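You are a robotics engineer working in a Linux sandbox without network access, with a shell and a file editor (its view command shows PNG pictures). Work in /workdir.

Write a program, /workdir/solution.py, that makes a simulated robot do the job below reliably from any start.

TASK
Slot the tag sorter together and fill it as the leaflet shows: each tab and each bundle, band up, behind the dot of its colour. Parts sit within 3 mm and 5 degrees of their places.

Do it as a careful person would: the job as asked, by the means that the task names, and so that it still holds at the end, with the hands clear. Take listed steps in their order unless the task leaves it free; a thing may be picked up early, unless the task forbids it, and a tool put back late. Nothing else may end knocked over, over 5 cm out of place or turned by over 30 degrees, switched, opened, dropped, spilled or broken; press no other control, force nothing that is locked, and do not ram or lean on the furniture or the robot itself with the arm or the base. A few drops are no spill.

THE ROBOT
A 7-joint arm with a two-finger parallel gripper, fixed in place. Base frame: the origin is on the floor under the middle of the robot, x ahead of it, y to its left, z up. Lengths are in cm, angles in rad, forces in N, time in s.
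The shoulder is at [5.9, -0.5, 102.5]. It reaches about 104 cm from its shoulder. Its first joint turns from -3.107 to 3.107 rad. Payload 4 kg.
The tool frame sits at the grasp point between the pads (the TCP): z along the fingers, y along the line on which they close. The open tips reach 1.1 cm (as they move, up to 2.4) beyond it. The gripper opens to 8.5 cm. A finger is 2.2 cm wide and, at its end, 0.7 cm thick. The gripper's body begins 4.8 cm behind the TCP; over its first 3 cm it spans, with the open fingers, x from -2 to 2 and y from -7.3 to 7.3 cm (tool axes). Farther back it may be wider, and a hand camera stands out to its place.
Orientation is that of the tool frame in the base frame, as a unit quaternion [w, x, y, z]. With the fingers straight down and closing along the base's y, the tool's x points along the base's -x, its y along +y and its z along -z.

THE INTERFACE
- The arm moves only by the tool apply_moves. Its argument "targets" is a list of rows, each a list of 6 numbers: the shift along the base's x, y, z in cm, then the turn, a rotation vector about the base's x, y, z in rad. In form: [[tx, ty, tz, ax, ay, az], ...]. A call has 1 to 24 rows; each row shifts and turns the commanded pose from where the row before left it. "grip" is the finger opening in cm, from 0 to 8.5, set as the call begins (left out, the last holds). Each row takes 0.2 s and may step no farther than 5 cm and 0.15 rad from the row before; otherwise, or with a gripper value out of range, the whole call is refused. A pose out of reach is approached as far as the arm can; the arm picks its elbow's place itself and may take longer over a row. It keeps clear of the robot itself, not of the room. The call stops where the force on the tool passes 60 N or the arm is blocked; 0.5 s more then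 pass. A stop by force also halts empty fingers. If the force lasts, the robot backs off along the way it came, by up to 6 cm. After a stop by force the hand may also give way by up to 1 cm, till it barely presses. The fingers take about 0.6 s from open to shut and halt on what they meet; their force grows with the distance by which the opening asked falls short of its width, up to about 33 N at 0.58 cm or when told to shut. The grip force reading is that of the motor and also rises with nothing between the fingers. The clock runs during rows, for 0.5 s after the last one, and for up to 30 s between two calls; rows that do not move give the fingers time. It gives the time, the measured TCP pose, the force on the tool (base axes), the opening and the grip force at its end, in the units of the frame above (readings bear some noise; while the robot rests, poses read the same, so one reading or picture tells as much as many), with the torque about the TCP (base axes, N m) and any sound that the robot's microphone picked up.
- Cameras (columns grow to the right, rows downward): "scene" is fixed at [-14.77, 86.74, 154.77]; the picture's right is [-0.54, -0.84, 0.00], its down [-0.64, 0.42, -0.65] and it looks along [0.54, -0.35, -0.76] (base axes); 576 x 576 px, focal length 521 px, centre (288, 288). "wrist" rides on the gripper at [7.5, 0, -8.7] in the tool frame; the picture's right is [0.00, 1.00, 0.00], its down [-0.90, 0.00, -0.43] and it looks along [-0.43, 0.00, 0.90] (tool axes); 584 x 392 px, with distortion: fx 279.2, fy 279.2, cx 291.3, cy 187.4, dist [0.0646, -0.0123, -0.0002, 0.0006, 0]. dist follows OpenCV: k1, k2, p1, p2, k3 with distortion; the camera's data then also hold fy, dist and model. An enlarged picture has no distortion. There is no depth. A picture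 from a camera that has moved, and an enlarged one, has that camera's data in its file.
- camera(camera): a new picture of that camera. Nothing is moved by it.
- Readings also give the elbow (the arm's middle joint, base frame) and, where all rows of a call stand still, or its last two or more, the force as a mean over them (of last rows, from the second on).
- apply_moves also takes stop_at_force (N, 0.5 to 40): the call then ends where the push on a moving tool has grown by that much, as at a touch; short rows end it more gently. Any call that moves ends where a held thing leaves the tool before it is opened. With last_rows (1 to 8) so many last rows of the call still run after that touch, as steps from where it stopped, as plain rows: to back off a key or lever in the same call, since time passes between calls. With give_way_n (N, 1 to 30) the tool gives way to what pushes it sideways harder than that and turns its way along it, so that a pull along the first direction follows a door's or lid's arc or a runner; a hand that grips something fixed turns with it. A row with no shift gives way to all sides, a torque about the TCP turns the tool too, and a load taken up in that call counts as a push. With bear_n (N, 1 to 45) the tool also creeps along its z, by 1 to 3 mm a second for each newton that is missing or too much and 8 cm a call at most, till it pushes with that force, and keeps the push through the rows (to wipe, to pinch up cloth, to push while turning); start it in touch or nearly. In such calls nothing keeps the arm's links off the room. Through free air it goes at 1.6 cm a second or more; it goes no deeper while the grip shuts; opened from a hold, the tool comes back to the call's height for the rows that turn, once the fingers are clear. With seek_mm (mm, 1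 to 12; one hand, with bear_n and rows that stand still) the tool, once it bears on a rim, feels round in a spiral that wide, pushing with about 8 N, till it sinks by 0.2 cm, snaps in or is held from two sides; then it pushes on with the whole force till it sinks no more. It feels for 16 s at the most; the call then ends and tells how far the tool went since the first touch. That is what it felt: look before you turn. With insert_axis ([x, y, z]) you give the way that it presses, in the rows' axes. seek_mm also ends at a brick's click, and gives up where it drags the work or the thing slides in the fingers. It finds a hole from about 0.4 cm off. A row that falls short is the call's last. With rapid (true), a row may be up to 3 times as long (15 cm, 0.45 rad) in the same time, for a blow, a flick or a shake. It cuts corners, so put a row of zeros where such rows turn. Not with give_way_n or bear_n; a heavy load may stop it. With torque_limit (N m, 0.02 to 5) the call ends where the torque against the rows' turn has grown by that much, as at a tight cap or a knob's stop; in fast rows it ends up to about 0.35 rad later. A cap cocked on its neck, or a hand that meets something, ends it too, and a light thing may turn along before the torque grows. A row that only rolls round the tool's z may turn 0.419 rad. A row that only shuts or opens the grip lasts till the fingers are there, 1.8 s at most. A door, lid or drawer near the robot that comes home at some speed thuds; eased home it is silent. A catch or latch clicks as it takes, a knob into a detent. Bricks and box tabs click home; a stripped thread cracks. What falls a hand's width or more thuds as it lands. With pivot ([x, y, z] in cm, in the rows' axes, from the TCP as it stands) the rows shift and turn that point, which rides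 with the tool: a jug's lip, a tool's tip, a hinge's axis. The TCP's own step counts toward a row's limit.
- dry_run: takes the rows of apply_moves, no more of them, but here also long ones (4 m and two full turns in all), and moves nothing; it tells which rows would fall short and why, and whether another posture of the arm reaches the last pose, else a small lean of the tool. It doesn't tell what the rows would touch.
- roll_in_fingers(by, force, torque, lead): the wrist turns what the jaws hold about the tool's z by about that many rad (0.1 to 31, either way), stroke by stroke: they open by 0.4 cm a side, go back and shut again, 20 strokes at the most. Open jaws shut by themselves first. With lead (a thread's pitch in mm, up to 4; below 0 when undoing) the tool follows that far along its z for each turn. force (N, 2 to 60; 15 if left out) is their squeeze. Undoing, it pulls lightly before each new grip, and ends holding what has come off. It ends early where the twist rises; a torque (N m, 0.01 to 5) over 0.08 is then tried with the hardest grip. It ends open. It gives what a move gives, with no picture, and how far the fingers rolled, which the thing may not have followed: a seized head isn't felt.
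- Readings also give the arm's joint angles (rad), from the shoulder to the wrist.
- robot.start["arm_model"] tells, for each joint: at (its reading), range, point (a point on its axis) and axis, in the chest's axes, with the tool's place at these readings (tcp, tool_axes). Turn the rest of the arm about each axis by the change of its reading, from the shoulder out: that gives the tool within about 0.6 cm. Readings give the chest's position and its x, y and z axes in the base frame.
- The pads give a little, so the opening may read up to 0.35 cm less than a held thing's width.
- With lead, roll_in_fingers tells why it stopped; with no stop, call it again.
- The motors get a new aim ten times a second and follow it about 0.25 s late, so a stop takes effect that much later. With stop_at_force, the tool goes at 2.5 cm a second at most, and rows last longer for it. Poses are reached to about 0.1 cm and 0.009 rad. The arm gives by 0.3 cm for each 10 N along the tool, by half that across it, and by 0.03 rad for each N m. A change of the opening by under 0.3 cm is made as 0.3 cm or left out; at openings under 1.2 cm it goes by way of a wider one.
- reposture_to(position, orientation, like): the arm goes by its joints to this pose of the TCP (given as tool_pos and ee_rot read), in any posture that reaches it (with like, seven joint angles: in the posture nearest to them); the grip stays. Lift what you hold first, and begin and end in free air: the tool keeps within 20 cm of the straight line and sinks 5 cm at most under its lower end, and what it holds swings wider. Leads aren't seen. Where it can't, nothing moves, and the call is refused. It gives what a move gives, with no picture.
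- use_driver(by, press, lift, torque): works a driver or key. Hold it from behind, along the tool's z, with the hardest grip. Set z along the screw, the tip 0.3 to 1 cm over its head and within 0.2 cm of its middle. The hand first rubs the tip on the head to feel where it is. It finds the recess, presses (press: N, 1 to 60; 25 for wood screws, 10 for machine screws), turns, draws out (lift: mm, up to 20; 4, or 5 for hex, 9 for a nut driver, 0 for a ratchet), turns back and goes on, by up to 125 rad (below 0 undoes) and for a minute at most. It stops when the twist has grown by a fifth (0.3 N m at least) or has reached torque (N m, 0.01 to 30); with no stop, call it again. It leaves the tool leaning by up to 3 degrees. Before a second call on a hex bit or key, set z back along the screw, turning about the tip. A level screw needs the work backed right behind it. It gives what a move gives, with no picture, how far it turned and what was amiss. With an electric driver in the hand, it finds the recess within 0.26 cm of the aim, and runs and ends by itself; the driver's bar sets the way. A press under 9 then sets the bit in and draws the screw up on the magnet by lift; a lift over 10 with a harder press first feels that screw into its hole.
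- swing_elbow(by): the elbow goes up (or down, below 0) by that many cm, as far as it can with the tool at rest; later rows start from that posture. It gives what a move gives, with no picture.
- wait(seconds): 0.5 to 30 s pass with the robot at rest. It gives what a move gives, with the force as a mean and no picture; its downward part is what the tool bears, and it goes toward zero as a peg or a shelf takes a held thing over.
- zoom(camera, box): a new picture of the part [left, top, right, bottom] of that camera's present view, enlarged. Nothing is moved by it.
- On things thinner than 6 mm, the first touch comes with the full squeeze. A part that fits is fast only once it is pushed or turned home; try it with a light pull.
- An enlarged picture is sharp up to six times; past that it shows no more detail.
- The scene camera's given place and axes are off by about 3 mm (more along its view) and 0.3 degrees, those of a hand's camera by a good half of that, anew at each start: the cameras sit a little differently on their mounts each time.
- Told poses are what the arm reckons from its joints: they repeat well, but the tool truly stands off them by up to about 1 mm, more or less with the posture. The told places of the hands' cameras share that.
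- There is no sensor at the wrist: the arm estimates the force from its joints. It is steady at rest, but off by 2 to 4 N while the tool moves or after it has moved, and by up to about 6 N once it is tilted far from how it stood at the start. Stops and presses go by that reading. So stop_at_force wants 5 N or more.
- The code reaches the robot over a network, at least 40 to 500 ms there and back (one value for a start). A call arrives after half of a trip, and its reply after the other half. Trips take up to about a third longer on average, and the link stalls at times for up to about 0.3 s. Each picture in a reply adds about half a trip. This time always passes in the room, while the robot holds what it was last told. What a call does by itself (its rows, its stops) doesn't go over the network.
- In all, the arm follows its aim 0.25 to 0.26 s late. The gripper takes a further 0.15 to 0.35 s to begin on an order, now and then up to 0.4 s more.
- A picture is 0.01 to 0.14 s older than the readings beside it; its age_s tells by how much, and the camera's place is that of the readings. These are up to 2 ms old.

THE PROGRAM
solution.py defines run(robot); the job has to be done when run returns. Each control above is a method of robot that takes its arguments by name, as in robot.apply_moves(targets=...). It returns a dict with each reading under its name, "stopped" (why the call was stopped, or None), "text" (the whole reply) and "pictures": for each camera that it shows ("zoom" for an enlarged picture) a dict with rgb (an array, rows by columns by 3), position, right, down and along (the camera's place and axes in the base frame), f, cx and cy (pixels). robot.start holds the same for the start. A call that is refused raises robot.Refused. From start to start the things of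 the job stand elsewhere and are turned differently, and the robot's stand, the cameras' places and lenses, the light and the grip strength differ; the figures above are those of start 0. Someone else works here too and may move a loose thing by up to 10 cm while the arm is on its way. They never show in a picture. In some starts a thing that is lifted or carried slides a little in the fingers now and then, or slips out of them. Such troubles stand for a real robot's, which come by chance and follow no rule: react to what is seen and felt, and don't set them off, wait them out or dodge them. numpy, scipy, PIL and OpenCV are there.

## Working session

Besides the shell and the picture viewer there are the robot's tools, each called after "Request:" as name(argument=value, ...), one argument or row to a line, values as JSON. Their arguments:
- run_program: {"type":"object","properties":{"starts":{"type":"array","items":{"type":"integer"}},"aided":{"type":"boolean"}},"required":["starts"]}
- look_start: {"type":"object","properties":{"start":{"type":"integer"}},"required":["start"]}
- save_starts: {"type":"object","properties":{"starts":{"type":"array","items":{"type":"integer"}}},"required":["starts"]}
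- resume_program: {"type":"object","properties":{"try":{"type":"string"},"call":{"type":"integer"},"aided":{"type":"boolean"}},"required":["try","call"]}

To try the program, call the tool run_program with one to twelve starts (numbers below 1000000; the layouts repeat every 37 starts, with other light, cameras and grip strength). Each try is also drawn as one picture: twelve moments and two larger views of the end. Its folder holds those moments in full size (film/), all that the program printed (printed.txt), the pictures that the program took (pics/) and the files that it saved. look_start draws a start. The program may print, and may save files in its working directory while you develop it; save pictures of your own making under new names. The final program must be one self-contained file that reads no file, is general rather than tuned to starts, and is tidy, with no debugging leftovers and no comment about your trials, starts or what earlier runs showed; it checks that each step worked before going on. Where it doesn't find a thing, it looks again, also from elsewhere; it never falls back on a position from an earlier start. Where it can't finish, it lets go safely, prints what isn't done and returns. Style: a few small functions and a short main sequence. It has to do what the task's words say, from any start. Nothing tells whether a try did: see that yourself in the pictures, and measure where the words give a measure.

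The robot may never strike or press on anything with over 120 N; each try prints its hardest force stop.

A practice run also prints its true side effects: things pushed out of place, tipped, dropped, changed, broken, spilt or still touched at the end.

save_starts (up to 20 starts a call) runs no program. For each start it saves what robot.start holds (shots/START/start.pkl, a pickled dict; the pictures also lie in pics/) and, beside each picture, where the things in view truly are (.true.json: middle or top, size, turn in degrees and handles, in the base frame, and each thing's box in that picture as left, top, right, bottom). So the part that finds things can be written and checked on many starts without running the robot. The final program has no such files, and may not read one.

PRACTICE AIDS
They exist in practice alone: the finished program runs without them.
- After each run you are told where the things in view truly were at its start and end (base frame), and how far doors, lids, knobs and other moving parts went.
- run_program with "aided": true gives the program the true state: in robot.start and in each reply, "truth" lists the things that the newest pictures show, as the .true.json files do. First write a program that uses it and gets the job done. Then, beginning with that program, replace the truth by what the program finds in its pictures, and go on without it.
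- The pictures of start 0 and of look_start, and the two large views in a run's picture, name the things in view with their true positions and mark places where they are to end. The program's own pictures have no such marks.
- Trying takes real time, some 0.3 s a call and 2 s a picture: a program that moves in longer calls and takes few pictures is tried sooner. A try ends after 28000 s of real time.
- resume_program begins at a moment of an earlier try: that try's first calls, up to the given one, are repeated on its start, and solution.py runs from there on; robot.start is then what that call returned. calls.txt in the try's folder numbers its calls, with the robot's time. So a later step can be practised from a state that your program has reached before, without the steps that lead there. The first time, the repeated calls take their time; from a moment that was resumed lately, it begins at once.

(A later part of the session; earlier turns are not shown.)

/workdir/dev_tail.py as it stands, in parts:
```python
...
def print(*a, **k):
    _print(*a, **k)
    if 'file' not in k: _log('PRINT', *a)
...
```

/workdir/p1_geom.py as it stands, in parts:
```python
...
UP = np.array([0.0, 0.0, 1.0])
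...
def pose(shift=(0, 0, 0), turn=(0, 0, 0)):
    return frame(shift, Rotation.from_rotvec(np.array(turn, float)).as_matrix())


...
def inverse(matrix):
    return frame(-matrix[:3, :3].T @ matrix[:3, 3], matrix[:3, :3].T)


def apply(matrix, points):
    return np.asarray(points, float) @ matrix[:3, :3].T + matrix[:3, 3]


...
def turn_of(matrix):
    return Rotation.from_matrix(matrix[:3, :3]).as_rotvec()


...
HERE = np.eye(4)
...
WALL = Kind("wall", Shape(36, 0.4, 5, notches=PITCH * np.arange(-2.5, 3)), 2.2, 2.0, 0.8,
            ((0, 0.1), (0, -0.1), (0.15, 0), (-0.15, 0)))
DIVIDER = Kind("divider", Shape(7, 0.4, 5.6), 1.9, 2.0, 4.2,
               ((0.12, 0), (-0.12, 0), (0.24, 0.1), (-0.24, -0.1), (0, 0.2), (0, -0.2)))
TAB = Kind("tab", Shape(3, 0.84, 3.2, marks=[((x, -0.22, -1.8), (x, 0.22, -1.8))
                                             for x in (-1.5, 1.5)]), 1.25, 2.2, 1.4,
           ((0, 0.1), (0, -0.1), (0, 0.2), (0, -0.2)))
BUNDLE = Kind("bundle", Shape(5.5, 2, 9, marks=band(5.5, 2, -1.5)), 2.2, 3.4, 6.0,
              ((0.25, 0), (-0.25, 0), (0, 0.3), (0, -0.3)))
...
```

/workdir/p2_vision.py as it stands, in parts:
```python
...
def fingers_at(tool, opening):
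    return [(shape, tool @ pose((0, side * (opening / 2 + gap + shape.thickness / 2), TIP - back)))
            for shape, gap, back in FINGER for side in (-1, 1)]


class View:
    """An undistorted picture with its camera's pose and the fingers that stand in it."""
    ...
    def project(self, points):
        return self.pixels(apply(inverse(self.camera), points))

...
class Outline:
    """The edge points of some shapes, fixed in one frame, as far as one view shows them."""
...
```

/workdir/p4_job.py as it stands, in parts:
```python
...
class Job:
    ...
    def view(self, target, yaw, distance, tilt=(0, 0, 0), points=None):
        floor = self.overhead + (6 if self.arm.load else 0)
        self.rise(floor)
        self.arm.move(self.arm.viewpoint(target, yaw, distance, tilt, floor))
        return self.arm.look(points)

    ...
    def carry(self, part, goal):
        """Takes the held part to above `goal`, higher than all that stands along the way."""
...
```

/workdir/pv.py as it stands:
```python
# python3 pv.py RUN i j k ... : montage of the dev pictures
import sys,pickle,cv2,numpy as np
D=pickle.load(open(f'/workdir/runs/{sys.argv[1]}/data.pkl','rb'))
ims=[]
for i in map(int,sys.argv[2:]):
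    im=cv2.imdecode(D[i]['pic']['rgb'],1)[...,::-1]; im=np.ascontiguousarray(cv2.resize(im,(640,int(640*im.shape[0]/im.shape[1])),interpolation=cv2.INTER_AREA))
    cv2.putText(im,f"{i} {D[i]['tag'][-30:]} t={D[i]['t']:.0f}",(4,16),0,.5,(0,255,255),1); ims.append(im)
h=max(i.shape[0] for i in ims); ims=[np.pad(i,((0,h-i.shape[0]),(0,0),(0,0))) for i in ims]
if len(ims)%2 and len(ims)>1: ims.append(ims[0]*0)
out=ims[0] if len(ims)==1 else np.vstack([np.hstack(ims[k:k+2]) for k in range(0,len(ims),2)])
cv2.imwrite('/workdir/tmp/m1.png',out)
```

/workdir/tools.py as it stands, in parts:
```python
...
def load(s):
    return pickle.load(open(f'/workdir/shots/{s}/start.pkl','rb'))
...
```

Request:
run_program(
  starts=[1,3,4,5,6,7,11,12,13,15],
  aided=true,
)

```text
start 1: the program ran to its end; ended at 741 s after 512 calls; force stops 0; side effects: none; picture: runs/016_start1/film.png
truly, at the start (base frame, cm): long wall middle [50.5, 55.5, 77.1], turned -45.0 degrees; long wall middle [53.4, 58.3, 77.1], turned -45.0 degrees; divider middle [20.6, 60.7, 77.4], turned -45.0 degrees; divider middle [14.5, 66.8, 77.4], turned -45.0 degrees; divider middle [23.7, 63.8, 77.4], turned -45.0 degrees; divider middle [17.6, 69.9, 77.4], turned -45.0 degrees; divider middle [26.9, 66.9, 77.4], turned -45.0 degrees; divider middle [20.7, 73.0, 77.4], turned -45.0 degrees; blue size tab middle [42.8, 38.5, 76.6], turned -45.0 degrees; blue tag bundle middle [66.0, 23.2, 79.1], turned -45.0 degrees; yellow size tab middle [29.9, 50.2, 76.2], turned -38.0 degrees; yellow tag bundle middle [70.0, 27.2, 79.1], turned -45.0 degrees; red size tab middle [47.4, 34.0, 76.6], turned -45.0 degrees; red tag bundle middle [62.1, 19.2, 79.1], turned -45.0 degrees; green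 size tab middle [33.6, 47.7, 76.6], turned -45.0 degrees; green tag bundle middle [60.0, 29.3, 79.1], turned -45.0 degrees
truly, at the end (base frame, cm): long wall middle [43.6, 48.6, 78.1], turned -45.0 degrees; long wall middle [46.3, 51.3, 78.1], turned -45.0 degrees; divider middle [33.3, 61.6, 79.2], turned -135.0 degrees; divider middle [42.6, 52.3, 79.2], turned -135.0 degrees; divider middle [38.0, 56.9, 79.2], turned -135.0 degrees; divider middle [52.0, 42.9, 79.2], turned -135.0 degrees; divider middle [47.3, 47.6, 79.2], turned -135.0 degrees; divider middle [56.7, 38.3, 79.2], turned -135.0 degrees; blue size tab middle [34.3, 57.9, 80.8], turned -45.0 degrees; blue tag bundle middle [35.6, 59.2, 80.9], turned -45.0 degrees; yellow size tab middle [39.0, 53.2, 80.8], turned -45.0 degrees; yellow tag bundle middle [40.2, 54.7, 80.9], turned -45.0 degrees; red size tab middle [43.6, 48.6, 80.8], turned -45.0 degrees; red tag bundle middle [44.9, 50.0, 80.9], turned -45.0 degrees; green size tab middle [48.3, 43.9, 80.8], turned -45.0 degrees; green tag bundle middle [49.6, 45.4, 80.9], turned -45.0 degrees
The sorter is built and filled.

start 3: the program ran to its end; ended at 815 s after 504 calls; force stops 0; side effects: none; picture: runs/016_start3/film.png
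truly, at the start (base frame, cm): long wall middle [39.9, 52.0, 77.1], turned -45.0 degrees; long wall middle [42.8, 54.8, 77.1], turned -45.0 degrees; divider middle [10.0, 57.1, 77.4], turned -45.0 degrees; divider middle [3.9, 63.3, 77.4], turned -45.0 degrees; divider middle [13.1, 60.2, 77.4], turned -45.0 degrees; divider middle [7.0, 66.4, 77.4], turned -45.0 degrees; divider middle [16.3, 63.4, 77.4], turned -45.0 degrees; divider middle [10.1, 69.5, 77.4], turned -45.0 degrees; blue size tab middle [32.2, 35.0, 76.6], turned -45.0 degrees; blue tag bundle middle [55.4, 19.7, 79.1], turned -45.0 degrees; yellow size tab middle [18.4, 48.8, 76.6], turned -45.0 degrees; yellow tag bundle middle [59.4, 23.6, 79.1], turned -45.0 degrees; red size tab middle [36.8, 30.4, 76.6], turned -45.0 degrees; red tag bundle middle [51.5, 15.7, 79.1], turned -45.0 degrees; green size tab middle [23.0, 44.2, 76.6], turned -45.0 degrees; green tag bundle middle [49.4, 25.7, 79.1], turned -45.0 degrees
truly, at the end (base frame, cm): long wall middle [33.0, 45.1, 78.1], turned -45.0 degrees; long wall middle [35.7, 47.7, 78.1], turned -45.0 degrees; divider middle [22.7, 58.1, 79.2], turned -135.0 degrees; divider middle [32.0, 48.7, 79.2], turned -135.0 degrees; divider middle [27.3, 53.4, 79.2], turned -135.0 degrees; divider middle [41.3, 39.4, 79.2], turned -135.0 degrees; divider middle [36.6, 44.1, 79.2], turned -135.0 degrees; divider middle [46.0, 34.8, 79.2], turned -135.0 degrees; blue size tab middle [23.7, 54.4, 80.8], turned -45.0 degrees; blue tag bundle middle [25.0, 55.6, 80.9], turned -45.0 degrees; yellow size tab middle [28.3, 49.7, 80.8], turned -45.0 degrees; yellow tag bundle middle [29.6, 51.1, 80.9], turned -45.0 degrees; red size tab middle [33.0, 45.1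, 80.8], turned -45.0 degrees; red tag bundle middle [34.3, 46.4, 80.9], turned -45.0 degrees; green size tab middle [37.6, 40.4, 80.8], turned -45.0 degrees; green tag bundle middle [38.9, 41.7, 80.9], turned -45.0 degrees
The sorter is built and filled.

start 4: the program ran to its end; ended at 708 s after 515 calls; force stops 0; side effects: none; picture: runs/016_start4/film.png
truly, at the start (base frame, cm): long wall middle [50.5, 55.5, 77.1], turned -45.0 degrees; long wall middle [53.4, 58.3, 77.1], turned -45.0 degrees; divider middle [20.6, 60.7, 77.4], turned -45.0 degrees; divider middle [14.5, 66.8, 77.4], turned -45.0 degrees; divider middle [23.7, 63.8, 77.4], turned -45.0 degrees; divider middle [17.6, 69.9, 77.4], turned -45.0 degrees; divider middle [26.9, 66.9, 77.4], turned -45.0 degrees; divider middle [20.7, 73.0, 77.4], turned -45.0 degrees; blue size tab middle [42.8, 38.5, 76.6], turned -45.0 degrees; blue tag bundle middle [66.0, 23.2, 79.1], turned -45.0 degrees; yellow size tab middle [29.0, 52.3, 76.6], turned -45.0 degrees; yellow tag bundle middle [70.0, 27.2, 79.1], turned -45.0 degrees; red size tab middle [47.4, 34.0, 76.6], turned -45.0 degrees; red tag bundle middle [62.1, 19.2, 79.1], turned -45.0 degrees; green size tab middle [33.6, 47.7, 76.6], turned -45.0 degrees; green tag bundle middle [60.0, 29.3, 79.1], turned -45.0 degrees
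truly, at the end (base frame, cm): long wall middle [43.6, 48.6, 78.1], turned -45.0 degrees; long wall middle [46.3, 51.3, 78.1], turned -45.0 degrees; divider middle [33.3, 61.6, 79.2], turned -135.0 degrees; divider middle [42.6, 52.3, 79.2], turned -135.0 degrees; divider middle [38.0, 56.9, 79.2], turned -135.0 degrees; divider middle [52.0, 42.9, 79.2], turned -135.0 degrees; divider middle [47.3, 47.6, 79.2], turned -135.0 degrees; divider middle [56.6, 38.3, 79.2], turned -135.0 degrees; blue size tab middle [34.3, 57.9, 80.8], turned -45.0 degrees; blue tag bundle middle [35.5, 59.3, 80.9], turned -45.0 degrees; yellow size tab middle [38.9, 53.3, 80.8], turned -45.0 degrees; yellow tag bundle middle [40.3, 54.6, 80.9], turned -45.0 degrees; red size tab middle [43.6, 48.6, 80.8], turned -45.0 degrees; red tag bundle middle [44.9, 49.9, 80.9], turned -45.0 degrees; green size tab middle [48.2, 44.0, 80.8], turned -45.0 degrees; green tag bundle middle [49.6, 45.2, 80.9], turned -45.0 degrees
The sorter is built and filled.

start 5: the program ran to its end; ended at 727 s after 572 calls; force stops 0; side effects: none; picture: runs/016_start5/film.png
truly, at the start (base frame, cm): long wall middle [50.6, 41.4, 77.1], turned -45.0 degrees; long wall middle [53.4, 44.2, 77.1], turned -45.0 degrees; divider middle [20.6, 46.5, 77.4], turned -45.0 degrees; divider middle [14.5, 52.7, 77.4], turned -45.0 degrees; divider middle [23.7, 49.6, 77.4], turned -45.0 degrees; divider middle [17.6, 55.8, 77.4], turned -45.0 degrees; divider middle [26.9, 52.8, 77.4], turned -45.0 degrees; divider middle [20.7, 58.9, 77.4], turned -45.0 degrees; blue size tab middle [42.8, 24.4, 76.6], turned -45.0 degrees; blue tag bundle middle [66.0, 9.1, 79.1], turned -45.0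 degrees; yellow size tab middle [29.0, 38.2, 76.6], turned -45.0 degrees; yellow tag bundle middle [70.0, 13.0, 79.1], turned -45.0 degrees; red size tab middle [47.4, 19.8, 76.6], turned -45.0 degrees; red tag bundle middle [62.1, 5.1, 79.1], turned -45.0 degrees; green size tab middle [33.6, 33.6, 76.6], turned -45.0 degrees; green tag bundle middle [60.0, 15.1, 79.1], turned -45.0 degrees
truly, at the end (base frame, cm): long wall middle [43.6, 34.4, 78.1], turned -45.0 degrees; long wall middle [46.3, 37.1, 78.1], turned -45.0 degrees; divider middle [33.3, 47.4, 79.2], turned -135.0 degrees; divider middle [42.7, 38.0, 79.2], turned -135.0 degrees; divider middle [38.0, 42.7, 79.2], turned -135.0 degrees; divider middle [52.0, 28.7, 79.2], turned -135.0 degrees; divider middle [47.3, 33.4, 79.2], turned -135.0 degrees; divider middle [56.7, 24.1, 79.2], turned -135.0 degrees; blue size tab middle [34.3, 43.7, 80.8], turned -45.0 degrees; blue tag bundle middle [35.7, 45.0, 80.9], turned -45.0 degrees; yellow size tab middle [39.0, 39.0, 80.8], turned -45.0 degrees; yellow tag bundle middle [40.3, 40.4, 80.9], turned -45.0 degrees; red size tab middle [43.6, 34.4, 80.8], turned -45.0 degrees; red tag bundle middle [44.9, 35.6, 80.9], turned -45.0 degrees; green size tab middle [48.3, 29.7, 80.8], turned -45.0 degrees; green tag bundle middle [49.7, 31.0, 80.9], turned -45.0 degrees
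wall: it jams in its seat
The sorter is built and filled.

start 6: the program ran to its end; ended at 778 s after 513 calls; force stops 0; side effects: none; picture: runs/016_start6/film.png
truly, at the start (base frame, cm): long wall middle [47.0, 52.0, 77.1], turned -45.0 degrees; long wall middle [49.8, 54.8, 77.1], turned -45.0 degrees; divider middle [17.1, 57.1, 77.4], turned -45.0 degrees; divider middle [10.9, 63.3, 77.4], turned -45.0 degrees; divider middle [20.2, 60.2, 77.4], turned -45.0 degrees; divider middle [14.1, 66.4, 77.4], turned -45.0 degrees; divider middle [23.3, 63.4, 77.4], turned -45.0 degrees; divider middle [17.2, 69.5, 77.4], turned -45.0 degrees; blue size tab middle [41.3, 35.5, 76.2], turned -153.0 degrees; blue tag bundle middle [62.5, 19.7, 79.1], turned -45.0 degrees; yellow size tab middle [25.4, 48.8, 76.6], turned -45.0 degrees; yellow tag bundle middle [66.5, 23.6, 79.1], turned -45.0 degrees; red size tab middle [43.8, 30.4, 76.6], turned -45.0 degrees; red tag bundle middle [58.5, 15.7, 79.1], turned -45.0 degrees; green size tab middle [30.0, 44.2, 76.6], turned -45.0 degrees; green tag bundle middle [56.4, 25.7, 79.1], turned -45.0 degrees
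truly, at the end (base frame, cm): long wall middle [40.1, 45.1, 78.1], turned -45.0 degrees; long wall middle [42.7, 47.8, 78.1], turned -45.0 degrees; divider middle [29.8, 58.1, 79.2], turned -135.0 degrees; divider middle [39.1, 48.8, 79.2], turned -135.0 degrees; divider middle [34.4, 53.4, 79.2], turned -135.0 degrees; divider middle [48.4, 39.4, 79.2], turned -135.0 degrees; divider middle [43.8, 44.1, 79.2], turned -135.0 degrees; divider middle [53.1, 34.8, 79.2], turned -135.0 degrees; blue size tab middle [30.7, 54.4, 80.8], turned -45.0 degrees; blue tag bundle middle [32.1, 55.7, 80.9], turned -45.0 degrees; yellow size tab middle [35.4, 49.7, 80.8], turned -45.0 degrees; yellow tag bundle middle [36.6, 51.1, 80.9], turned -45.0 degrees; red size tab middle [40.0, 45.1, 80.8], turned -45.0 degrees; red tag bundle middle [41.4, 46.4, 80.9], turned -45.0 degrees; green size tab middle [44.7, 40.4, 80.8], turned -45.0 degrees; green tag bundle middle [46.1, 41.8, 80.9], turned -46.0 degrees
The sorter is built and filled.

start 7: the program ran to its end; ended at 915 s after 754 calls; force stops 0; side effects: none; picture: runs/016_start7/film.png
truly, at the start (base frame, cm): long wall middle [47.0, 44.9, 77.1], turned -45.0 degrees; long wall middle [49.9, 47.7, 77.1], turned -45.0 degrees; divider middle [17.1, 50.1, 77.4], turned -45.0 degrees; divider middle [11.0, 56.2, 77.4], turned -45.0 degrees; divider middle [20.2, 53.2, 77.4], turned -45.0 degrees; divider middle [14.1, 59.3, 77.4], turned -45.0 degrees; divider middle [23.3, 56.3, 77.4], turned -45.0 degrees; divider middle [17.2, 62.4, 77.4], turned -45.0 degrees; blue size tab middle [39.2, 27.9, 76.6], turned -45.0 degrees; blue tag bundle middle [62.5, 12.6, 79.1], turned -45.0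 degrees; yellow size tab middle [25.5, 41.7, 76.6], turned -45.0 degrees; yellow tag bundle middle [66.5, 16.5, 79.1], turned -45.0 degrees; red size tab middle [43.8, 23.3, 76.6], turned -45.0 degrees; red tag bundle middle [58.5, 8.6, 79.1], turned -45.0 degrees; green size tab middle [30.1, 37.1, 76.6], turned -45.0 degrees; green tag bundle middle [56.4, 18.7, 79.1], turned -45.0 degrees
truly, at the end (base frame, cm): long wall middle [40.1, 38.0, 78.1], turned -45.0 degrees; long wall middle [42.8, 40.7, 78.1], turned -45.0 degrees; divider middle [29.8, 51.0, 79.2], turned -135.0 degrees; divider middle [39.1, 41.7, 79.2], turned -135.0 degrees; divider middle [34.5, 46.3, 79.2], turned -135.0 degrees; divider middle [48.5, 32.3, 79.2], turned -135.0 degrees; divider middle [43.8, 37.0, 79.2], turned -135.0 degrees; divider middle [53.2, 27.6, 79.2], turned -135.0 degrees; blue size tab middle [30.8, 47.3, 80.8], turned -45.0 degrees; blue tag bundle middle [32.0, 48.8, 80.9], turned -45.0 degrees; yellow size tab middle [35.4, 42.7, 80.8], turned -45.0 degrees; yellow tag bundle middle [64.6, 13.6, 77.2], turned -45.0 degrees; red size tab middle [40.1, 38.0, 80.8], turned -45.0 degrees; red tag bundle middle [41.4, 39.3, 80.9], turned -45.0 degrees; green size tab middle [44.8, 33.3, 80.8], turned -45.0 degrees; green tag bundle middle [46.2, 34.7, 80.9], turned -46.0 degrees
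divider: it slipped out of the fingers
yellow bundle: it slipped out of the fingers
yellow bundle: it is not to be found standing anywhere
yellow bundle: it is not to be found standing anywhere
yellow bundle: it is not to be found standing anywhere
yellow bundle: it is not to be found standing anywhere
Stopped: gave up on the yellow bundle
Not in place: yellow bundle

start 11: the program ran to its end; ended at 753 s after 542 calls; force stops 0; side effects: none; picture: runs/016_start11/film.png
truly, at the start (base frame, cm): long wall middle [43.5, 55.5, 77.1], turned -45.0 degrees; long wall middle [46.3, 58.3, 77.1], turned -45.0 degrees; divider middle [13.6, 60.7, 77.4], turned -45.0 degrees; divider middle [7.4, 66.8, 77.4], turned -45.0 degrees; divider middle [16.7, 63.8, 77.4], turned -45.0 degrees; divider middle [10.5, 69.9, 77.4], turned -45.0 degrees; divider middle [19.8, 66.9, 77.4], turned -45.0 degrees; divider middle [13.6, 73.0, 77.4], turned -45.0 degrees; blue size tab middle [35.7, 38.5, 76.6], turned -45.0 degrees; blue tag bundle middle [59.0, 23.2, 79.1], turned -45.0 degrees; yellow size tab middle [21.9, 52.3, 76.6], turned -45.0 degrees; yellow tag bundle middle [62.9, 27.2, 79.1], turned -45.0 degrees; red size tab middle [40.3, 33.9, 76.6], turned -45.0 degrees; red tag bundle middle [55.0, 19.2, 79.1], turned -45.0 degrees; green size tab middle [28.3, 48.7, 76.2], turned -165.0 degrees; green tag bundle middle [52.9, 29.3, 79.1], turned -45.0 degrees
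truly, at the end (base frame, cm): long wall middle [36.5, 48.6, 78.1], turned -45.0 degrees; long wall middle [39.2, 51.3, 78.1], turned -45.0 degrees; divider middle [26.2, 61.6, 79.2], turned -135.0 degrees; divider middle [35.5, 52.3, 79.2], turned -135.0 degrees; divider middle [30.9, 56.9, 79.2], turned -135.0 degrees; divider middle [44.9, 43.0, 79.2], turned -135.0 degrees; divider middle [40.2, 47.6, 79.2], turned -135.0 degrees; divider middle [49.6, 38.3, 79.2], turned -135.0 degrees; blue size tab middle [27.2, 57.9, 80.8], turned -45.0 degrees; blue tag bundle middle [28.3, 59.2, 80.9], turned -45.0 degrees; yellow size tab middle [31.8, 53.3, 80.8], turned -45.0 degrees; yellow tag bundle middle [33.1, 54.5, 80.9], turned -45.0 degrees; red size tab middle [36.5, 48.6, 80.8], turned -45.0 degrees; red tag bundle middle [37.8, 50.0, 80.9], turned -45.0 degrees; green size tab middle [41.2, 43.9, 80.8], turned -45.0 degrees; green tag bundle middle [42.6, 45.2, 80.9], turned -45.0 degrees
divider: it slipped out of the fingers
The sorter is built and filled.

start 12: the program ran to its end; ended at 805 s after 537 calls; force stops 0; side effects: none; picture: runs/016_start12/film.png
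truly, at the start (base frame, cm): long wall middle [32.9, 52.0, 77.1], turned -45.0 degrees; long wall middle [35.7, 54.8, 77.1], turned -45.0 degrees; divider middle [3.0, 57.1, 77.4], turned -45.0 degrees; divider middle [-3.2, 63.3, 77.4], turned -45.0 degrees; divider middle [6.1, 60.2, 77.4], turned -45.0 degrees; divider middle [-0.1, 66.4, 77.4], turned -45.0 degrees; divider middle [9.2, 63.4, 77.4], turned -45.0 degrees; divider middle [3.0, 69.5, 77.4], turned -45.0 degrees; blue size tab middle [25.1, 35.0, 76.6], turned -45.0 degrees; blue tag bundle middle [48.4, 19.7, 79.1], turned -45.0 degrees; yellow size tab middle [11.3, 48.8, 76.6], turned -45.0 degrees; yellow tag bundle middle [52.3, 23.6, 79.1], turned -45.0 degrees; red size tab middle [29.7, 30.4, 76.6], turned -45.0 degrees; red tag bundle middle [44.4, 15.7, 79.1], turned -45.0 degrees; green size tab middle [15.9, 44.2, 76.6], turned -45.0 degrees; green tag bundle middle [42.3, 25.7, 79.1], turned -45.0 degrees
truly, at the end (base frame, cm): long wall middle [25.9, 45.1, 78.1], turned -45.0 degrees; long wall middle [28.6, 47.7, 78.1], turned -45.0 degrees; divider middle [15.6, 58.1, 79.2], turned -135.0 degrees; divider middle [29.6, 44.1, 79.2], turned -135.0 degrees; divider middle [20.3, 53.4, 79.2], turned -135.0 degrees; divider middle [34.2, 39.4, 79.2], turned -135.0 degrees; divider middle [24.9, 48.7, 79.2], turned -135.0 degrees; divider middle [38.9, 34.8, 79.2], turned -135.0 degrees; blue size tab middle [16.6, 54.4, 80.8], turned -45.0 degrees; blue tag bundle middle [18.0, 55.8, 80.9], turned -45.0 degrees; yellow size tab middle [21.2, 49.7, 80.8], turned -45.0 degrees; yellow tag bundle middle [22.6, 51.0, 80.9], turned -45.0 degrees; red size tab middle [25.9, 45.1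, 80.8], turned -45.0 degrees; red tag bundle middle [27.3, 46.4, 80.9], turned -45.0 degrees; green size tab middle [30.6, 40.4, 80.8], turned -45.0 degrees; green tag bundle middle [31.9, 41.7, 80.9], turned -45.0 degrees
The sorter is built and filled.

start 13: the program ran to its end; ended at 936 s after 595 calls; force stops 0; side effects: none; picture: runs/016_start13/film.png
truly, at the start (base frame, cm): long wall middle [39.9, 52.0, 77.1], turned -45.0 degrees; long wall middle [42.8, 54.8, 77.1], turned -45.0 degrees; divider middle [10.0, 57.1, 77.4], turned -45.0 degrees; divider middle [3.9, 63.3, 77.4], turned -45.0 degrees; divider middle [13.1, 60.2, 77.4], turned -45.0 degrees; divider middle [7.0, 66.4, 77.4], turned -45.0 degrees; divider middle [16.3, 63.4, 77.4], turned -45.0 degrees; divider middle [10.1, 69.5, 77.4], turned -45.0 degrees; blue size tab middle [32.2, 35.0, 76.6], turned -45.0 degrees; blue tag bundle middle [55.4, 19.7, 79.1], turned -45.0 degrees; yellow size tab middle [18.4, 48.8, 76.6], turned -45.0 degrees; yellow tag bundle middle [59.4, 23.6, 79.1], turned -45.0 degrees; red size tab middle [36.8, 30.4, 76.6], turned -45.0 degrees; red tag bundle middle [51.5, 15.7, 79.1], turned -45.0 degrees; green size tab middle [23.0, 44.2, 76.6], turned -45.0 degrees; green tag bundle middle [49.4, 25.7, 79.1], turned -45.0 degrees
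truly, at the end (base frame, cm): long wall middle [33.0, 45.1, 78.1], turned -45.0 degrees; long wall middle [35.6, 47.7, 78.1], turned -45.0 degrees; divider middle [22.6, 58.1, 79.2], turned -135.0 degrees; divider middle [32.0, 48.7, 79.2], turned -135.0 degrees; divider middle [27.3, 53.4, 79.2], turned -135.0 degrees; divider middle [41.3, 39.4, 79.2], turned -135.0 degrees; divider middle [36.6, 44.1, 79.2], turned -135.0 degrees; divider middle [45.9, 34.7, 79.2], turned -135.0 degrees; blue size tab middle [23.6, 54.4, 80.8], turned -45.0 degrees; blue tag bundle middle [24.9, 55.7, 80.9], turned -45.0 degrees; yellow size tab middle [28.3, 49.7, 80.8], turned -45.0 degrees; yellow tag bundle middle [29.5, 51.2, 80.9], turned -45.0 degrees; red size tab middle [32.9, 45.1, 80.8], turned -45.0 degrees; red tag bundle middle [34.3, 46.3, 80.9], turned -45.0 degrees; green size tab middle [37.6, 40.4, 80.8], turned -45.0 degrees; green tag bundle middle [38.8, 41.9, 80.9], turned -45.0 degrees
The sorter is built and filled.

start 15: the program ran to its end; ended at 685 s after 511 calls; force stops 0; side effects: none; picture: runs/016_start15/film.png
truly, at the start (base frame, cm): long wall middle [47.0, 37.8, 77.1], turned -45.0 degrees; long wall middle [49.8, 40.7, 77.1], turned -45.0 degrees; divider middle [17.1, 43.0, 77.4], turned -45.0 degrees; divider middle [11.0, 49.1, 77.4], turned -45.0 degrees; divider middle [20.2, 46.1, 77.4], turned -45.0 degrees; divider middle [14.1, 52.3, 77.4], turned -45.0 degrees; divider middle [23.3, 49.2, 77.4], turned -45.0 degrees; divider middle [17.2, 55.4, 77.4], turned -45.0 degrees; blue size tab middle [39.2, 20.9, 76.6], turned -45.0 degrees; blue tag bundle middle [62.5, 5.5, 79.1], turned -45.0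 degrees; yellow size tab middle [25.4, 34.7, 76.6], turned -45.0 degrees; yellow tag bundle middle [66.5, 9.5, 79.1], turned -45.0 degrees; red size tab middle [43.8, 16.3, 76.6], turned -45.0 degrees; red tag bundle middle [58.5, 1.6, 79.1], turned -45.0 degrees; green size tab middle [30.0, 30.1, 76.6], turned -45.0 degrees; green tag bundle middle [56.4, 11.6, 79.1], turned -45.0 degrees
truly, at the end (base frame, cm): long wall middle [40.0, 30.9, 78.1], turned -45.0 degrees; long wall middle [42.8, 33.5, 78.1], turned -45.0 degrees; divider middle [29.7, 43.9, 79.2], turned -135.0 degrees; divider middle [39.1, 34.6, 79.2], turned -135.0 degrees; divider middle [34.4, 39.2, 79.2], turned -135.0 degrees; divider middle [48.4, 25.2, 79.2], turned -135.0 degrees; divider middle [43.7, 29.9, 79.2], turned -135.0 degrees; divider middle [53.1, 20.5, 79.2], turned -135.0 degrees; blue size tab middle [30.7, 40.1, 80.8], turned -45.0 degrees; blue tag bundle middle [32.1, 41.5, 80.9], turned -45.0 degrees; yellow size tab middle [35.3, 35.5, 80.8], turned -45.0 degrees; yellow tag bundle middle [36.7, 36.8, 80.9], turned -45.0 degrees; red size tab middle [40.1, 30.8, 80.8], turned -45.0 degrees; red tag bundle middle [41.4, 32.2, 80.9], turned -45.0 degrees; green size tab middle [44.7, 26.2, 80.8], turned -45.0 degrees; green tag bundle middle [46.1, 27.5, 80.9], turned -45.0 degrees
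The sorter is built and filled.
```

```bash
cd /workdir; python3 summ.py 016 .62 9
```

```text
== 016_start1 740.3  cpu 26 s, 92 pictures
== 016_start3 814.6  cpu 27 s, 92 pictures
== 016_start4 707.8  cpu 25 s, 92 pictures
== 016_start5 726.8  cpu 29 s, 103 pictures
   wall | 86.3 push False [ 0.02 -0.02 0.39 0.03 -0.16 0.05] truth long wall [-0.03 0.02 0.14] 1
   wall | 95.5 push False [ 0.03 -0.03 0.48 0.17 -0.07 0.05] truth long wall [-0.02 0.02 -0.04] 1
   wall | 103.1 push False [ 0.02 -0.04 0.49 -0.03 -0.11 -0.14] truth long wall [-0.08 0.03 0.05] 1
   wall | 111.4 push False [-0.04 0.06 0.51 -0.2 -0.19 0.08] truth long wall [-0.08 -0.02 0.03] 1
   wall | 118.8 push False [-0.06 -0.04 0.44 0.11 -0.02 0.22] truth long wall [-0.08 0.02 -0. ] 1
   wall | 126.3 push False [ 0.15 -0.01 0.51 0.05 0.27 -0.11] truth long wall [0. 0.01 0.03] 1
   wall | 126.3 PRINT wall: it jams in its seat
   wall | 126.3 PUT_BACK wall
   wall | 190.8 push False [-0.01 0.01 0.34 -0.16 0.1 -0.26] truth long wall [0.12 0.02 0.1 ] 1
== 016_start6 777.4  cpu 26 s, 92 pictures
== 016_start7 915.3  cpu 37 s, 164 pictures
   wall | 115.3 push False [ 0.03 -0.01 0.35 0.17 0.02 -0.08] truth long wall [0. 0.02 0.07] 1
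   wall | 123.3 push False [ 0.02 0.02 0.38 0.14 -0.04 -0.04] truth long wall [-0.05 -0.06 0.04] 1
   divider | 182.1 rows ['take', 'move'] stopped in row 4: the held thing left th left [-0.06 -0.04 0.03] F [0.0, -1.5, -0.6] w 0.0 q [1.002, 0.859,
   divider | 182.1 PRINT divider: it slipped out of the fingers
   red bundle | 533.7 fit see_hold pic 76 [ 0.03 -0.01 -0.68 -0.13 -0.01 -0.09] q 0.97
   green bundle | 581.3 NOT SEATED green bundle [ 0.39 0.13 0.19 -0.83 0.4 -0.02]
   blue bundle | 653.2 NOT SEATED blue bundle [ 0.22 0.05 0.18 -0.84 0.07 0.4 ]
   yellow bundle | 676.7 rows ['carry', 'move'] stopped in row 4: the held thing left th left [-0.03 -0.03 -0.64] F [0.3, 0.6, 1.9] w 0.0 q [0.154, 0.862,
   yellow bundle | 676.7 PRINT yellow bundle: it slipped out of the fingers
   ... total 25
== 016_start11 753.0  cpu 27 s, 96 pictures
   divider | 149.9 rows ['carry', 'move'] stopped in row 2: the held thing left th left [-0.06 -0.03 0.03] F [-0.9, -0.1, 1.1] w 0.0 q [1.503, 0.85,
   divider | 149.9 PRINT divider: it slipped out of the fingers
   blue bundle | 676.1 fit see_hold pic 82 [ 0.01 -0.01 -1.18 0.08 -0.05 0. ] q 0.99
== 016_start12 804.6  cpu 28 s, 98 pictures
   yellow bundle | 747.9 NOT SEATED yellow bundle [ 0.27 -0.01 0.09 -0.71 -0.03 -0.05]
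== 016_start13 935.5  cpu 33 s, 112 pictures
   green bundle | 710.3 NOT SEATED green bundle [ 0.39 0.12 0.12 -0.17 0.59 0.12]
   yellow bundle | 843.6 NOT SEATED yellow bundle [ 0.32 0.01 0.09 -1.3 0.79 -0.27]
== 016_start15 684.6  cpu 27 s, 92 pictures
   divider | 218.1 fit see_hold pic 32 [ 0.02 0.02 -0.18 -0.02 0.01 0.01] q 0.99
```

```bash
cd /workdir; for r in 016_start13 016_start7; do awk '/INSTALL green bundle/{c++} c==1' runs/$r/log.txt | head -14 | cut -c1-130; done; python3 - <<'E'
import pickle
D=pickle.load(open('/workdir/runs/016_start13/data.pkl','rb'))
for i,d in enumerate(D):
    if 670<d['t']<715: print(i,d['tag'],d['t'],[ (x['centre'],x['yaw'],x.get('tilt')) for x in d['truth'] if x['name']=='green tag bundle'])
print([x for x in D[80]['truth'] if x['name']=='green tag bundle'])
E
```

```text
 664.9  INSTALL green bundle
 673.0    fit measure pic 75 [ 0.05  0.04  0.03 -0.9   0.23 -0.17] q 0.91
 673.0    fit measure pic 75 [-0.01 -0.03 -0.1  -1.19  1.47 -0.78] q 0.87
 681.8   took w 2.0 pitch 0 roll 0.1 truth green tag bundle [ 0.12 -0.01 -0.01] 1
 689.3     fit see_hold pic 76 [-0.07  0.02  0.43  0.06  0.02  0.01] q 0.94
 689.3    hold truth green tag bundle [ 0.17 -0.    0.09] 2
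 689.3     fit track pic 76 [-0.01  0.02  0.   -0.   -0.   -0.1 ] q 0.98
 691.4    trim [ 0.05 -0.02  0.01  0.1  -0.04 -0.13]
 696.9     rows ['push_home', 'feel'] stopped in row 21: the force on the tool  left [-0.04  0.02  0.76] F [0.1, 0.6, -0.8] w 2.0
 696.9   push True [ 0.04  0.02 -0.04  0.02  0.25 -0.08] truth green tag bundle [ 0.19 -0.02  0.11] 2
 704.0     fit track pic 77 [ 0.02 -0.01 -0.   -0.    0.    0.12] q 0.92
 704.0     fit confirm pic 77 [ 0.34  0.1  -0.   -0.2   0.03  0.23] q 0.99
 710.3      fit measure pic 79 [ 0.37  0.12  0.06 -0.44  0.17 -0.  ] q 0.91
 710.3      fit measure pic 79 [ 0.02 -0.01  0.06  0.26  0.42  0.12] q 0.92
 544.3  INSTALL green bundle
 551.6    fit measure pic 79 [ 0.04 -0.04  0.15 -1.07  0.3  -0.37] q 0.96
 551.6    fit measure pic 79 [-0.   -0.02 -0.06 -1.49  1.34 -0.37] q 0.87
 558.6   took w 2.0 pitch 0 roll -0.0 truth green tag bundle [0.12 0.   0.04] 1
 565.1     fit see_hold pic 80 [-0.1  -0.    0.3   0.07  0.02  0.03] q 0.95
 565.1    hold truth green tag bundle [ 0.22 -0.03  0.23] 2
 565.1     fit track pic 80 [-0.02  0.01 -0.   -0.    0.    0.02] q 0.90
 566.5    trim [-0.03 -0.02 -0.06  0.17 -0.16  0.14]
 571.5     rows ['push_home', 'feel'] stopped in row 21: the force on the tool  left [-0.08  0.    0.74] F [2.1, -0.6, 0.9] w 2.0
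 571.5   push True [ 0.08  0.   -0.06  0.1   0.63 -0.25] truth green tag bundle [0.19 0.07 0.28] 1
 576.9     fit track pic 81 [-0.01  0.02 -0.   -0.    0.    0.03] q 0.93
 576.9     fit confirm pic 81 [ 0.3   0.04 -0.   -0.19 -0.03  0.14] q 1.00
 581.3      fit measure pic 83 [ 0.39  0.13  0.17 -0.87  0.39 -0.14] q 0.92
 581.3      fit measure pic 83 [ 0.   -0.    0.02  0.04  0.01  0.13] q 0.95
75 install/measure 673.0 [([49.4, 25.8, 79.1], -45.0, 0)]
76 install/line_up 689.3 [([38.9, 41.7, 88.6], -45.0, 2)]
77 install/inspect 704.0 [([38.6, 41.9, 80.9], -45.0, 0)]
78 install/inspect/confirm/measure 707.0 [([38.6, 41.9, 80.9], -45.0, 0)]
79 install/inspect/confirm/measure 710.3 [([38.6, 41.9, 80.9], -45.0, 0)]
80 install/measure 714.3 [([38.6, 41.9, 80.9], -45.0, 0)]
[{'name': 'green tag bundle', 'centre': [38.6, 41.9, 80.9], 'size': [5.5, 2.0, 9.0], 'yaw': -45.0, 'tilt': 0, 'foot_top_z': [76.4, 85.4]}]
```

```bash
cd /workdir; cat > dev.py <<'E'
import pickle,sys,time
for f in ('p1_geom','p2_vision'): exec(open(f'/workdir/{f}.py').read())
np.set_printoptions(precision=2,suppress=True,linewidth=170)
def draw(view,pieces,at,blockers=(),floor=0,scale=1,im=None,col=(255,0,255)):
    o=Outline(view,pieces,at,blockers,floor)
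    if im is None: im=cv2.resize(view.rgb.astype(np.uint8),None,fx=scale,fy=scale,interpolation=cv2.INTER_CUBIC)
    for p in view.project(apply(at,o.points)):
        q=(p+.5)*scale-.5; cv2.circle(im,(int(q[0]*16),int(q[1]*16)),12,col,-1,cv2.LINE_AA,4)
    return im
def d6(a,b):
    m=inverse(a)@b; return np.r_[m[:3,3],np.degrees(turn_of(m))]
def data(run): return pickle.load(open(f'/workdir/runs/{run}/data.pkl','rb'))
def view_of(d,mount=None):
    p=dict(d['pic']); p['rgb']=cv2.imdecode(p['rgb'],1)
    return View(p,d['tool']@(d['mount'] if mount is None else mount),fingers_at(d['tool'],d['width']),d['cast'])
def kind_of(n): return [k for k in (WALL,DIVIDER,TAB,BUNDLE) if n.endswith(k.name)][0]
def true_pose(x): return pose(np.array(x['centre'])+UP*kind_of(x['name']).shape.height/2,np.radians(x['yaw'])*UP)
def save(ims,cols=2,name='m1'):
    h=max(i.shape[0] for i in ims); w=max(i.shape[1] for i in ims)
    ims=[np.pad(i,((0,h-i.shape[0]),(0,w-i.shape[1]),(0,0))) for i in ims]
    while len(ims)%cols: ims.append(ims[0]*0)
    cv2.imwrite(f'/workdir/tmp/{name}.png',np.vstack([np.hstack(ims[k:k+cols]) for k in range(0,len(ims),cols)])[...,::-1])
E
cat > tmp/d3.py <<'E'
exec(open('dev.py').read())
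D=data('016_start13')
at=true_pose([x for x in D[75]['truth'] if x['name']=='green tag bundle'][0])
at=pose((49.37,25.75,83.6),np.radians(-45)*UP)
ims=[]
for i in (74,75):
    v=view_of(D[i]); print(v.size); ims+= [v.rgb.astype(np.uint8),draw(v,[(BUNDLE.shape,HERE)],at,floor=75.9)]
save(ims)
E
python3 tmp/d3.py
```

```text
[584 391]
[584 391]
```

View /workdir/tmp/m1.png

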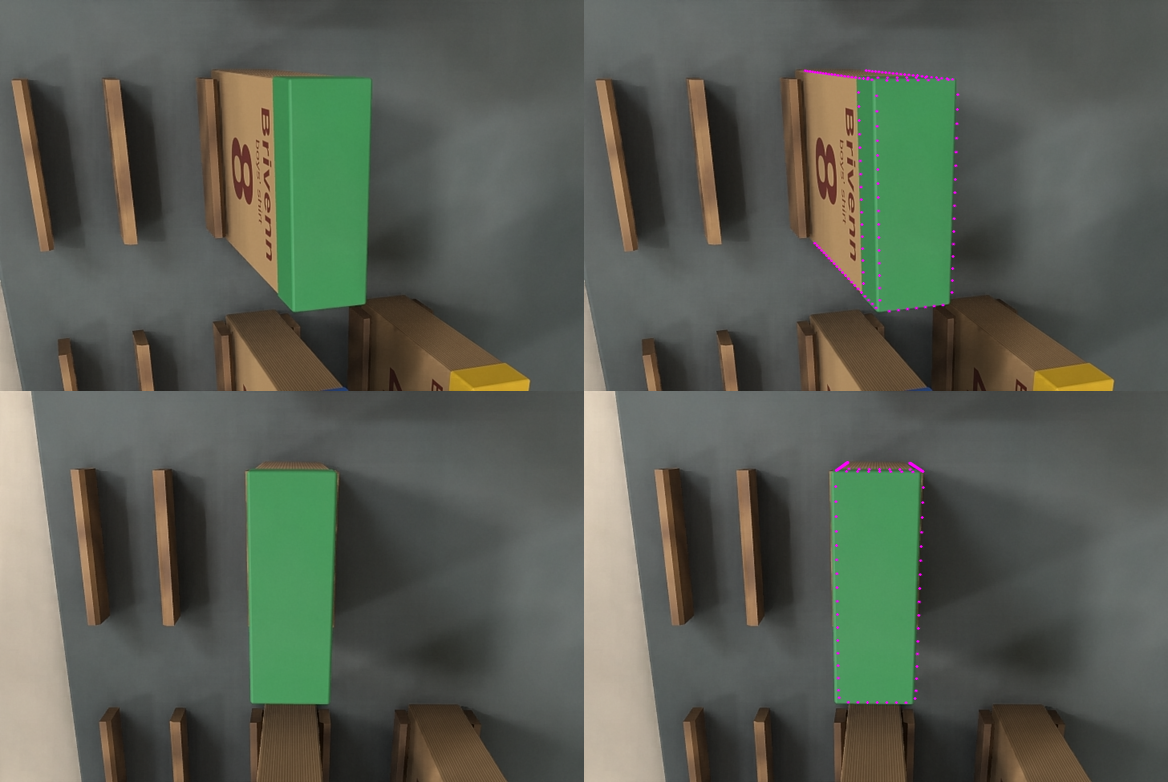

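```bash
cd /workdir; awk '$1>50 && $1<128' runs/016_start5/log.txt | cut -c1-135 | grep -v "hold truth" | head -42; python3 - <<'E'
import pickle
D=pickle.load(open('/workdir/runs/016_start5/data.pkl','rb'))
for i in range(14,24): print(i,D[i]['tag'],[(x['centre'],x['yaw'],x['tilt'],x['foot_top_z']) for x in D[i]['truth'] if x['name']=='long wall'][0])
E
```

```text
  54.0   found wal(0.1,8.0,3.2) wal(0.1,12.0,3.2) div(-24.9,-9.5,3.8) div(-24.9,-5.1,3.8) div(-33.6,-9.5,3.8) div(-24.8,-0.7,3.8) div(-
  54.0  mount [ 0.02 -0.01  0.08 -0.37 -0.06  0.23] sorter [44.97 35.78 76.26] -45.00 ['blue', 'yellow', 'red', 'green', 'purple'] cast
  54.0  INSTALL wall
  66.8    fit measure pic 15 [ 0.09  0.03  0.07 -0.32 -0.22  0.06] q 0.96
  66.8    fit measure pic 15 [-0.    0.    0.   -0.32 -0.1   0.02] q 0.95
  74.8   took w 0.39 pitch -0 roll 0.0 truth long wall [-0.02  0.02  0.09] 0
  80.5     fit see_hold pic 16 [ 0.02  0.02  0.54 -0.02  0.01 -0.04] q 0.97
  80.5     fit track pic 16 [ 0.   -0.04 -0.   -0.   -0.   -0.01] q 0.90
  82.8    trim [-0.02  0.06 -0.01 -0.15 -0.26  0.05]
  84.6     rows ['push_home', 'feel'] stopped in row 6: the force on the tool   left [-0.01  0.01  1.26] F [-2.4, 1.6, -0.3] w 0.39
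  86.3     rows ['push_home', 'feel'] stopped in row 4: the force on the tool   left [-0.02 -0.01  1.19] F [-1.9, 0.4, -1.7] w 0.39
  86.3   push False [ 0.02 -0.02  0.39  0.03 -0.16  0.05] truth long wall [-0.03  0.02  0.14] 1
  89.0     fit see_hold pic 17 [ 0.04  0.    0.59 -0.01  0.77 -0.03] q 0.87
  89.0     fit track pic 17 [ 0.01 -0.01 -0.   -0.   -0.   -0.03] q 0.88
  91.7    trim [-0.01  0.02  0.    0.26  0.28 -0.05]
  93.7     rows ['push_home', 'feel'] stopped in row 7: the force on the tool   left [-0.04 -0.03  1.29] F [-1.1, -0.4, 0.8] w 0.39
  95.5     rows ['push_home', 'feel'] stopped in row 4: the force on the tool   left [-0.04 -0.03  1.28] F [-0.5, 0.8, 0.0] w 0.39
  95.5   push False [ 0.03 -0.03  0.48  0.17 -0.07  0.05] truth long wall [-0.02  0.02 -0.04] 1
  98.1     fit see_hold pic 18 [ 0.03  0.01  0.51  0.    0.66 -0.05] q 0.95
  98.1     fit track pic 18 [ 0.01  0.01  0.   -0.    0.    0.04] q 0.87
  99.3    trim [-0.03 -0.    0.07 -0.07  0.01  0.03]
 101.4     rows ['push_home', 'feel'] stopped in row 8: the force on the tool   left [-0.05 -0.03  1.31] F [-0.4, 2.2, 0.7] w 0.39
 103.1     rows ['push_home', 'feel'] stopped in row 4: the force on the tool   left [-0.06 -0.04  1.29] F [-0.2, 2.8, -0.5] w 0.39
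 103.1   push False [ 0.02 -0.04  0.49 -0.03 -0.11 -0.14] truth long wall [-0.08  0.03  0.05] 1
 105.7     fit see_hold pic 19 [ 0.04  0.    0.53 -0.01  0.74  0.03] q 0.95
 105.7     fit track pic 19 [ 0.01 -0.08 -0.   -0.   -0.    0.02] q 0.92
 107.7    trim [-0.02  0.   -0.08 -0.14  0.04  0.02]
 109.8     rows ['push_home', 'feel'] stopped in row 8: the force on the tool   left [-0.08  0.05  1.33] F [-2.8, 0.6, 0.1] w 0.39
 111.4     rows ['push_home', 'feel'] stopped in row 4: the force on the tool   left [-0.01  0.05  1.31] F [-2.1, -0.1, -0.6] w 0.39
 111.4   push False [-0.04  0.06  0.51 -0.2  -0.19  0.08] truth long wall [-0.08 -0.02  0.03] 1
 114.0     fit see_hold pic 20 [ 0.02 -0.01  0.5   0.    0.9  -0.03] q 1.00
 114.0     fit track pic 20 [-0.02  0.06 -0.   -0.   -0.   -0.02] q 0.89
 115.2    trim [-0.   -0.02  0.01  0.01  0.07 -0.07]
 117.2     rows ['push_home', 'feel'] stopped in row 8: the force on the tool   left [ 0.03 -0.01  1.24] F [0.6, 2.1, -1.5] w 0.39
 118.8     rows ['push_home', 'feel'] stopped in row 4: the force on the tool   left [-0.01 -0.04  1.24] F [0.4, 3.1, 0.1] w 0.39
 118.8   push False [-0.06 -0.04  0.44  0.11 -0.02  0.22] truth long wall [-0.08  0.02 -0.  ] 1
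 121.6     fit see_hold pic 21 [-0.05 -0.    0.51  0.   -1.05 -0.08] q 0.95
 121.6     fit track pic 21 [-0.02  0.02 -0.   -0.   -0.   -0.01] q 0.96
 122.8    trim [-0.   -0.02  0.09  0.08  0.1   0.  ]
 124.8     rows ['push_home', 'feel'] stopped in row 7: the force on the tool   left [-0.2  -0.01  1.31] F [-2.7, 2.3, 0.8] w 0.39
 126.3     rows ['push_home', 'feel'] stopped in row 4: the force on the tool   left [-0.19 -0.01  1.31] F [-3.5, 1.6, 0.4] w 0.39
 126.3   push False [ 0.15 -0.01  0.51  0.05  0.27 -0.11] truth long wall [0.   0.01 0.03] 1
14 install/measure ([50.6, 41.4, 77.1], -45.0, 0, [74.6, 79.6])
15 install/measure ([50.6, 41.4, 77.1], -45.0, 0, [74.6, 79.6])
16 install/line_up ([43.6, 34.4, 80.4], -45.0, 0, [77.9, 82.9])
17 install/line_up ([43.7, 34.3, 80.4], -45.0, 1, [77.6, 83.3])
18 install/line_up ([43.6, 34.2, 80.3], -45.0, 1, [77.6, 83.1])
19 install/line_up ([43.6, 34.2, 80.4], -45.0, 1, [77.5, 83.2])
20 install/line_up ([43.7, 34.3, 80.3], -45.0, 1, [77.4, 83.2])
21 install/line_up ([43.6, 34.4, 80.3], -45.0, 1, [77.5, 83.2])
22 install/measure ([50.6, 41.3, 77.1], -45.0, 0, [74.6, 79.6])
23 install/measure ([50.6, 41.3, 77.1], -45.0, 0, [74.6, 79.6])
```

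```bash
cd /workdir
python3 - <<'E'
import pickle,numpy as np
np.set_printoptions(precision=2,suppress=True,linewidth=170)
s=pickle.load(open('shots/0/start.pkl','rb'))
print(s['arm_model']['range'])
for r in ('016_start12','016_start15','016_start1'):
    D=pickle.load(open(f'runs/{r}/data.pkl','rb'))
    q=np.array([d['q'] for d in D]); e=np.array([d['elbow'] for d in D]); print(r,q.min(0),q.max(0),e.min(0),e.max(0))
E
grep -h "blocked" runs/016*/log.txt | cut -c1-260; python3 pv.py 016_start7 6 9 10 13; python3 - <<'E'
import pickle
D=pickle.load(open('/workdir/runs/016_start7/data.pkl','rb'))
print([(i,d['tag'][-14:]) for i,d in enumerate(D) if 670<d['t']<715])
E
```

```text
[[-3.05433, 3.05433], [-2.19911, 2.19911], [-3.05433, 3.05433], [0.03491, 2.53073], [-3.05433, 3.05433], [-2.04204, 2.04204], [-3.05433, 3.05433]]
016_start12 [-0.62  0.07 -0.91  0.41 -0.16  0.24 -1.79] [1.72 1.04 0.39 2.39 0.78 1.91 1.97] [  1.9   -9.11 124.2 ] [ 35.1   35.58 144.39]
016_start15 [-0.78  0.   -0.92  0.37 -0.53  0.24 -1.37] [1.64 1.03 0.8  2.39 0.63 1.92 2.2 ] [  5.3  -19.61 123.81] [ 40.29  33.8  144.61]
016_start1 [ 0.07  0.37 -0.26  0.42 -0.77  0.42 -1.31] [1.76 1.13 0.94 1.97 0.21 1.71 2.35] [  1.31   1.   120.5 ] [ 41.71  37.18 141.6 ]
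[(98, 'nstall/measure'), (99, 'nstall/measure'), (100, 'l/survey_views'), (101, 'l/survey_views'), (102, 'l/survey_views'), (103, 'l/survey_views'), (104, 'l/survey_views'), (105, 'l/survey_views'), (106, 'l/survey_views')]
```

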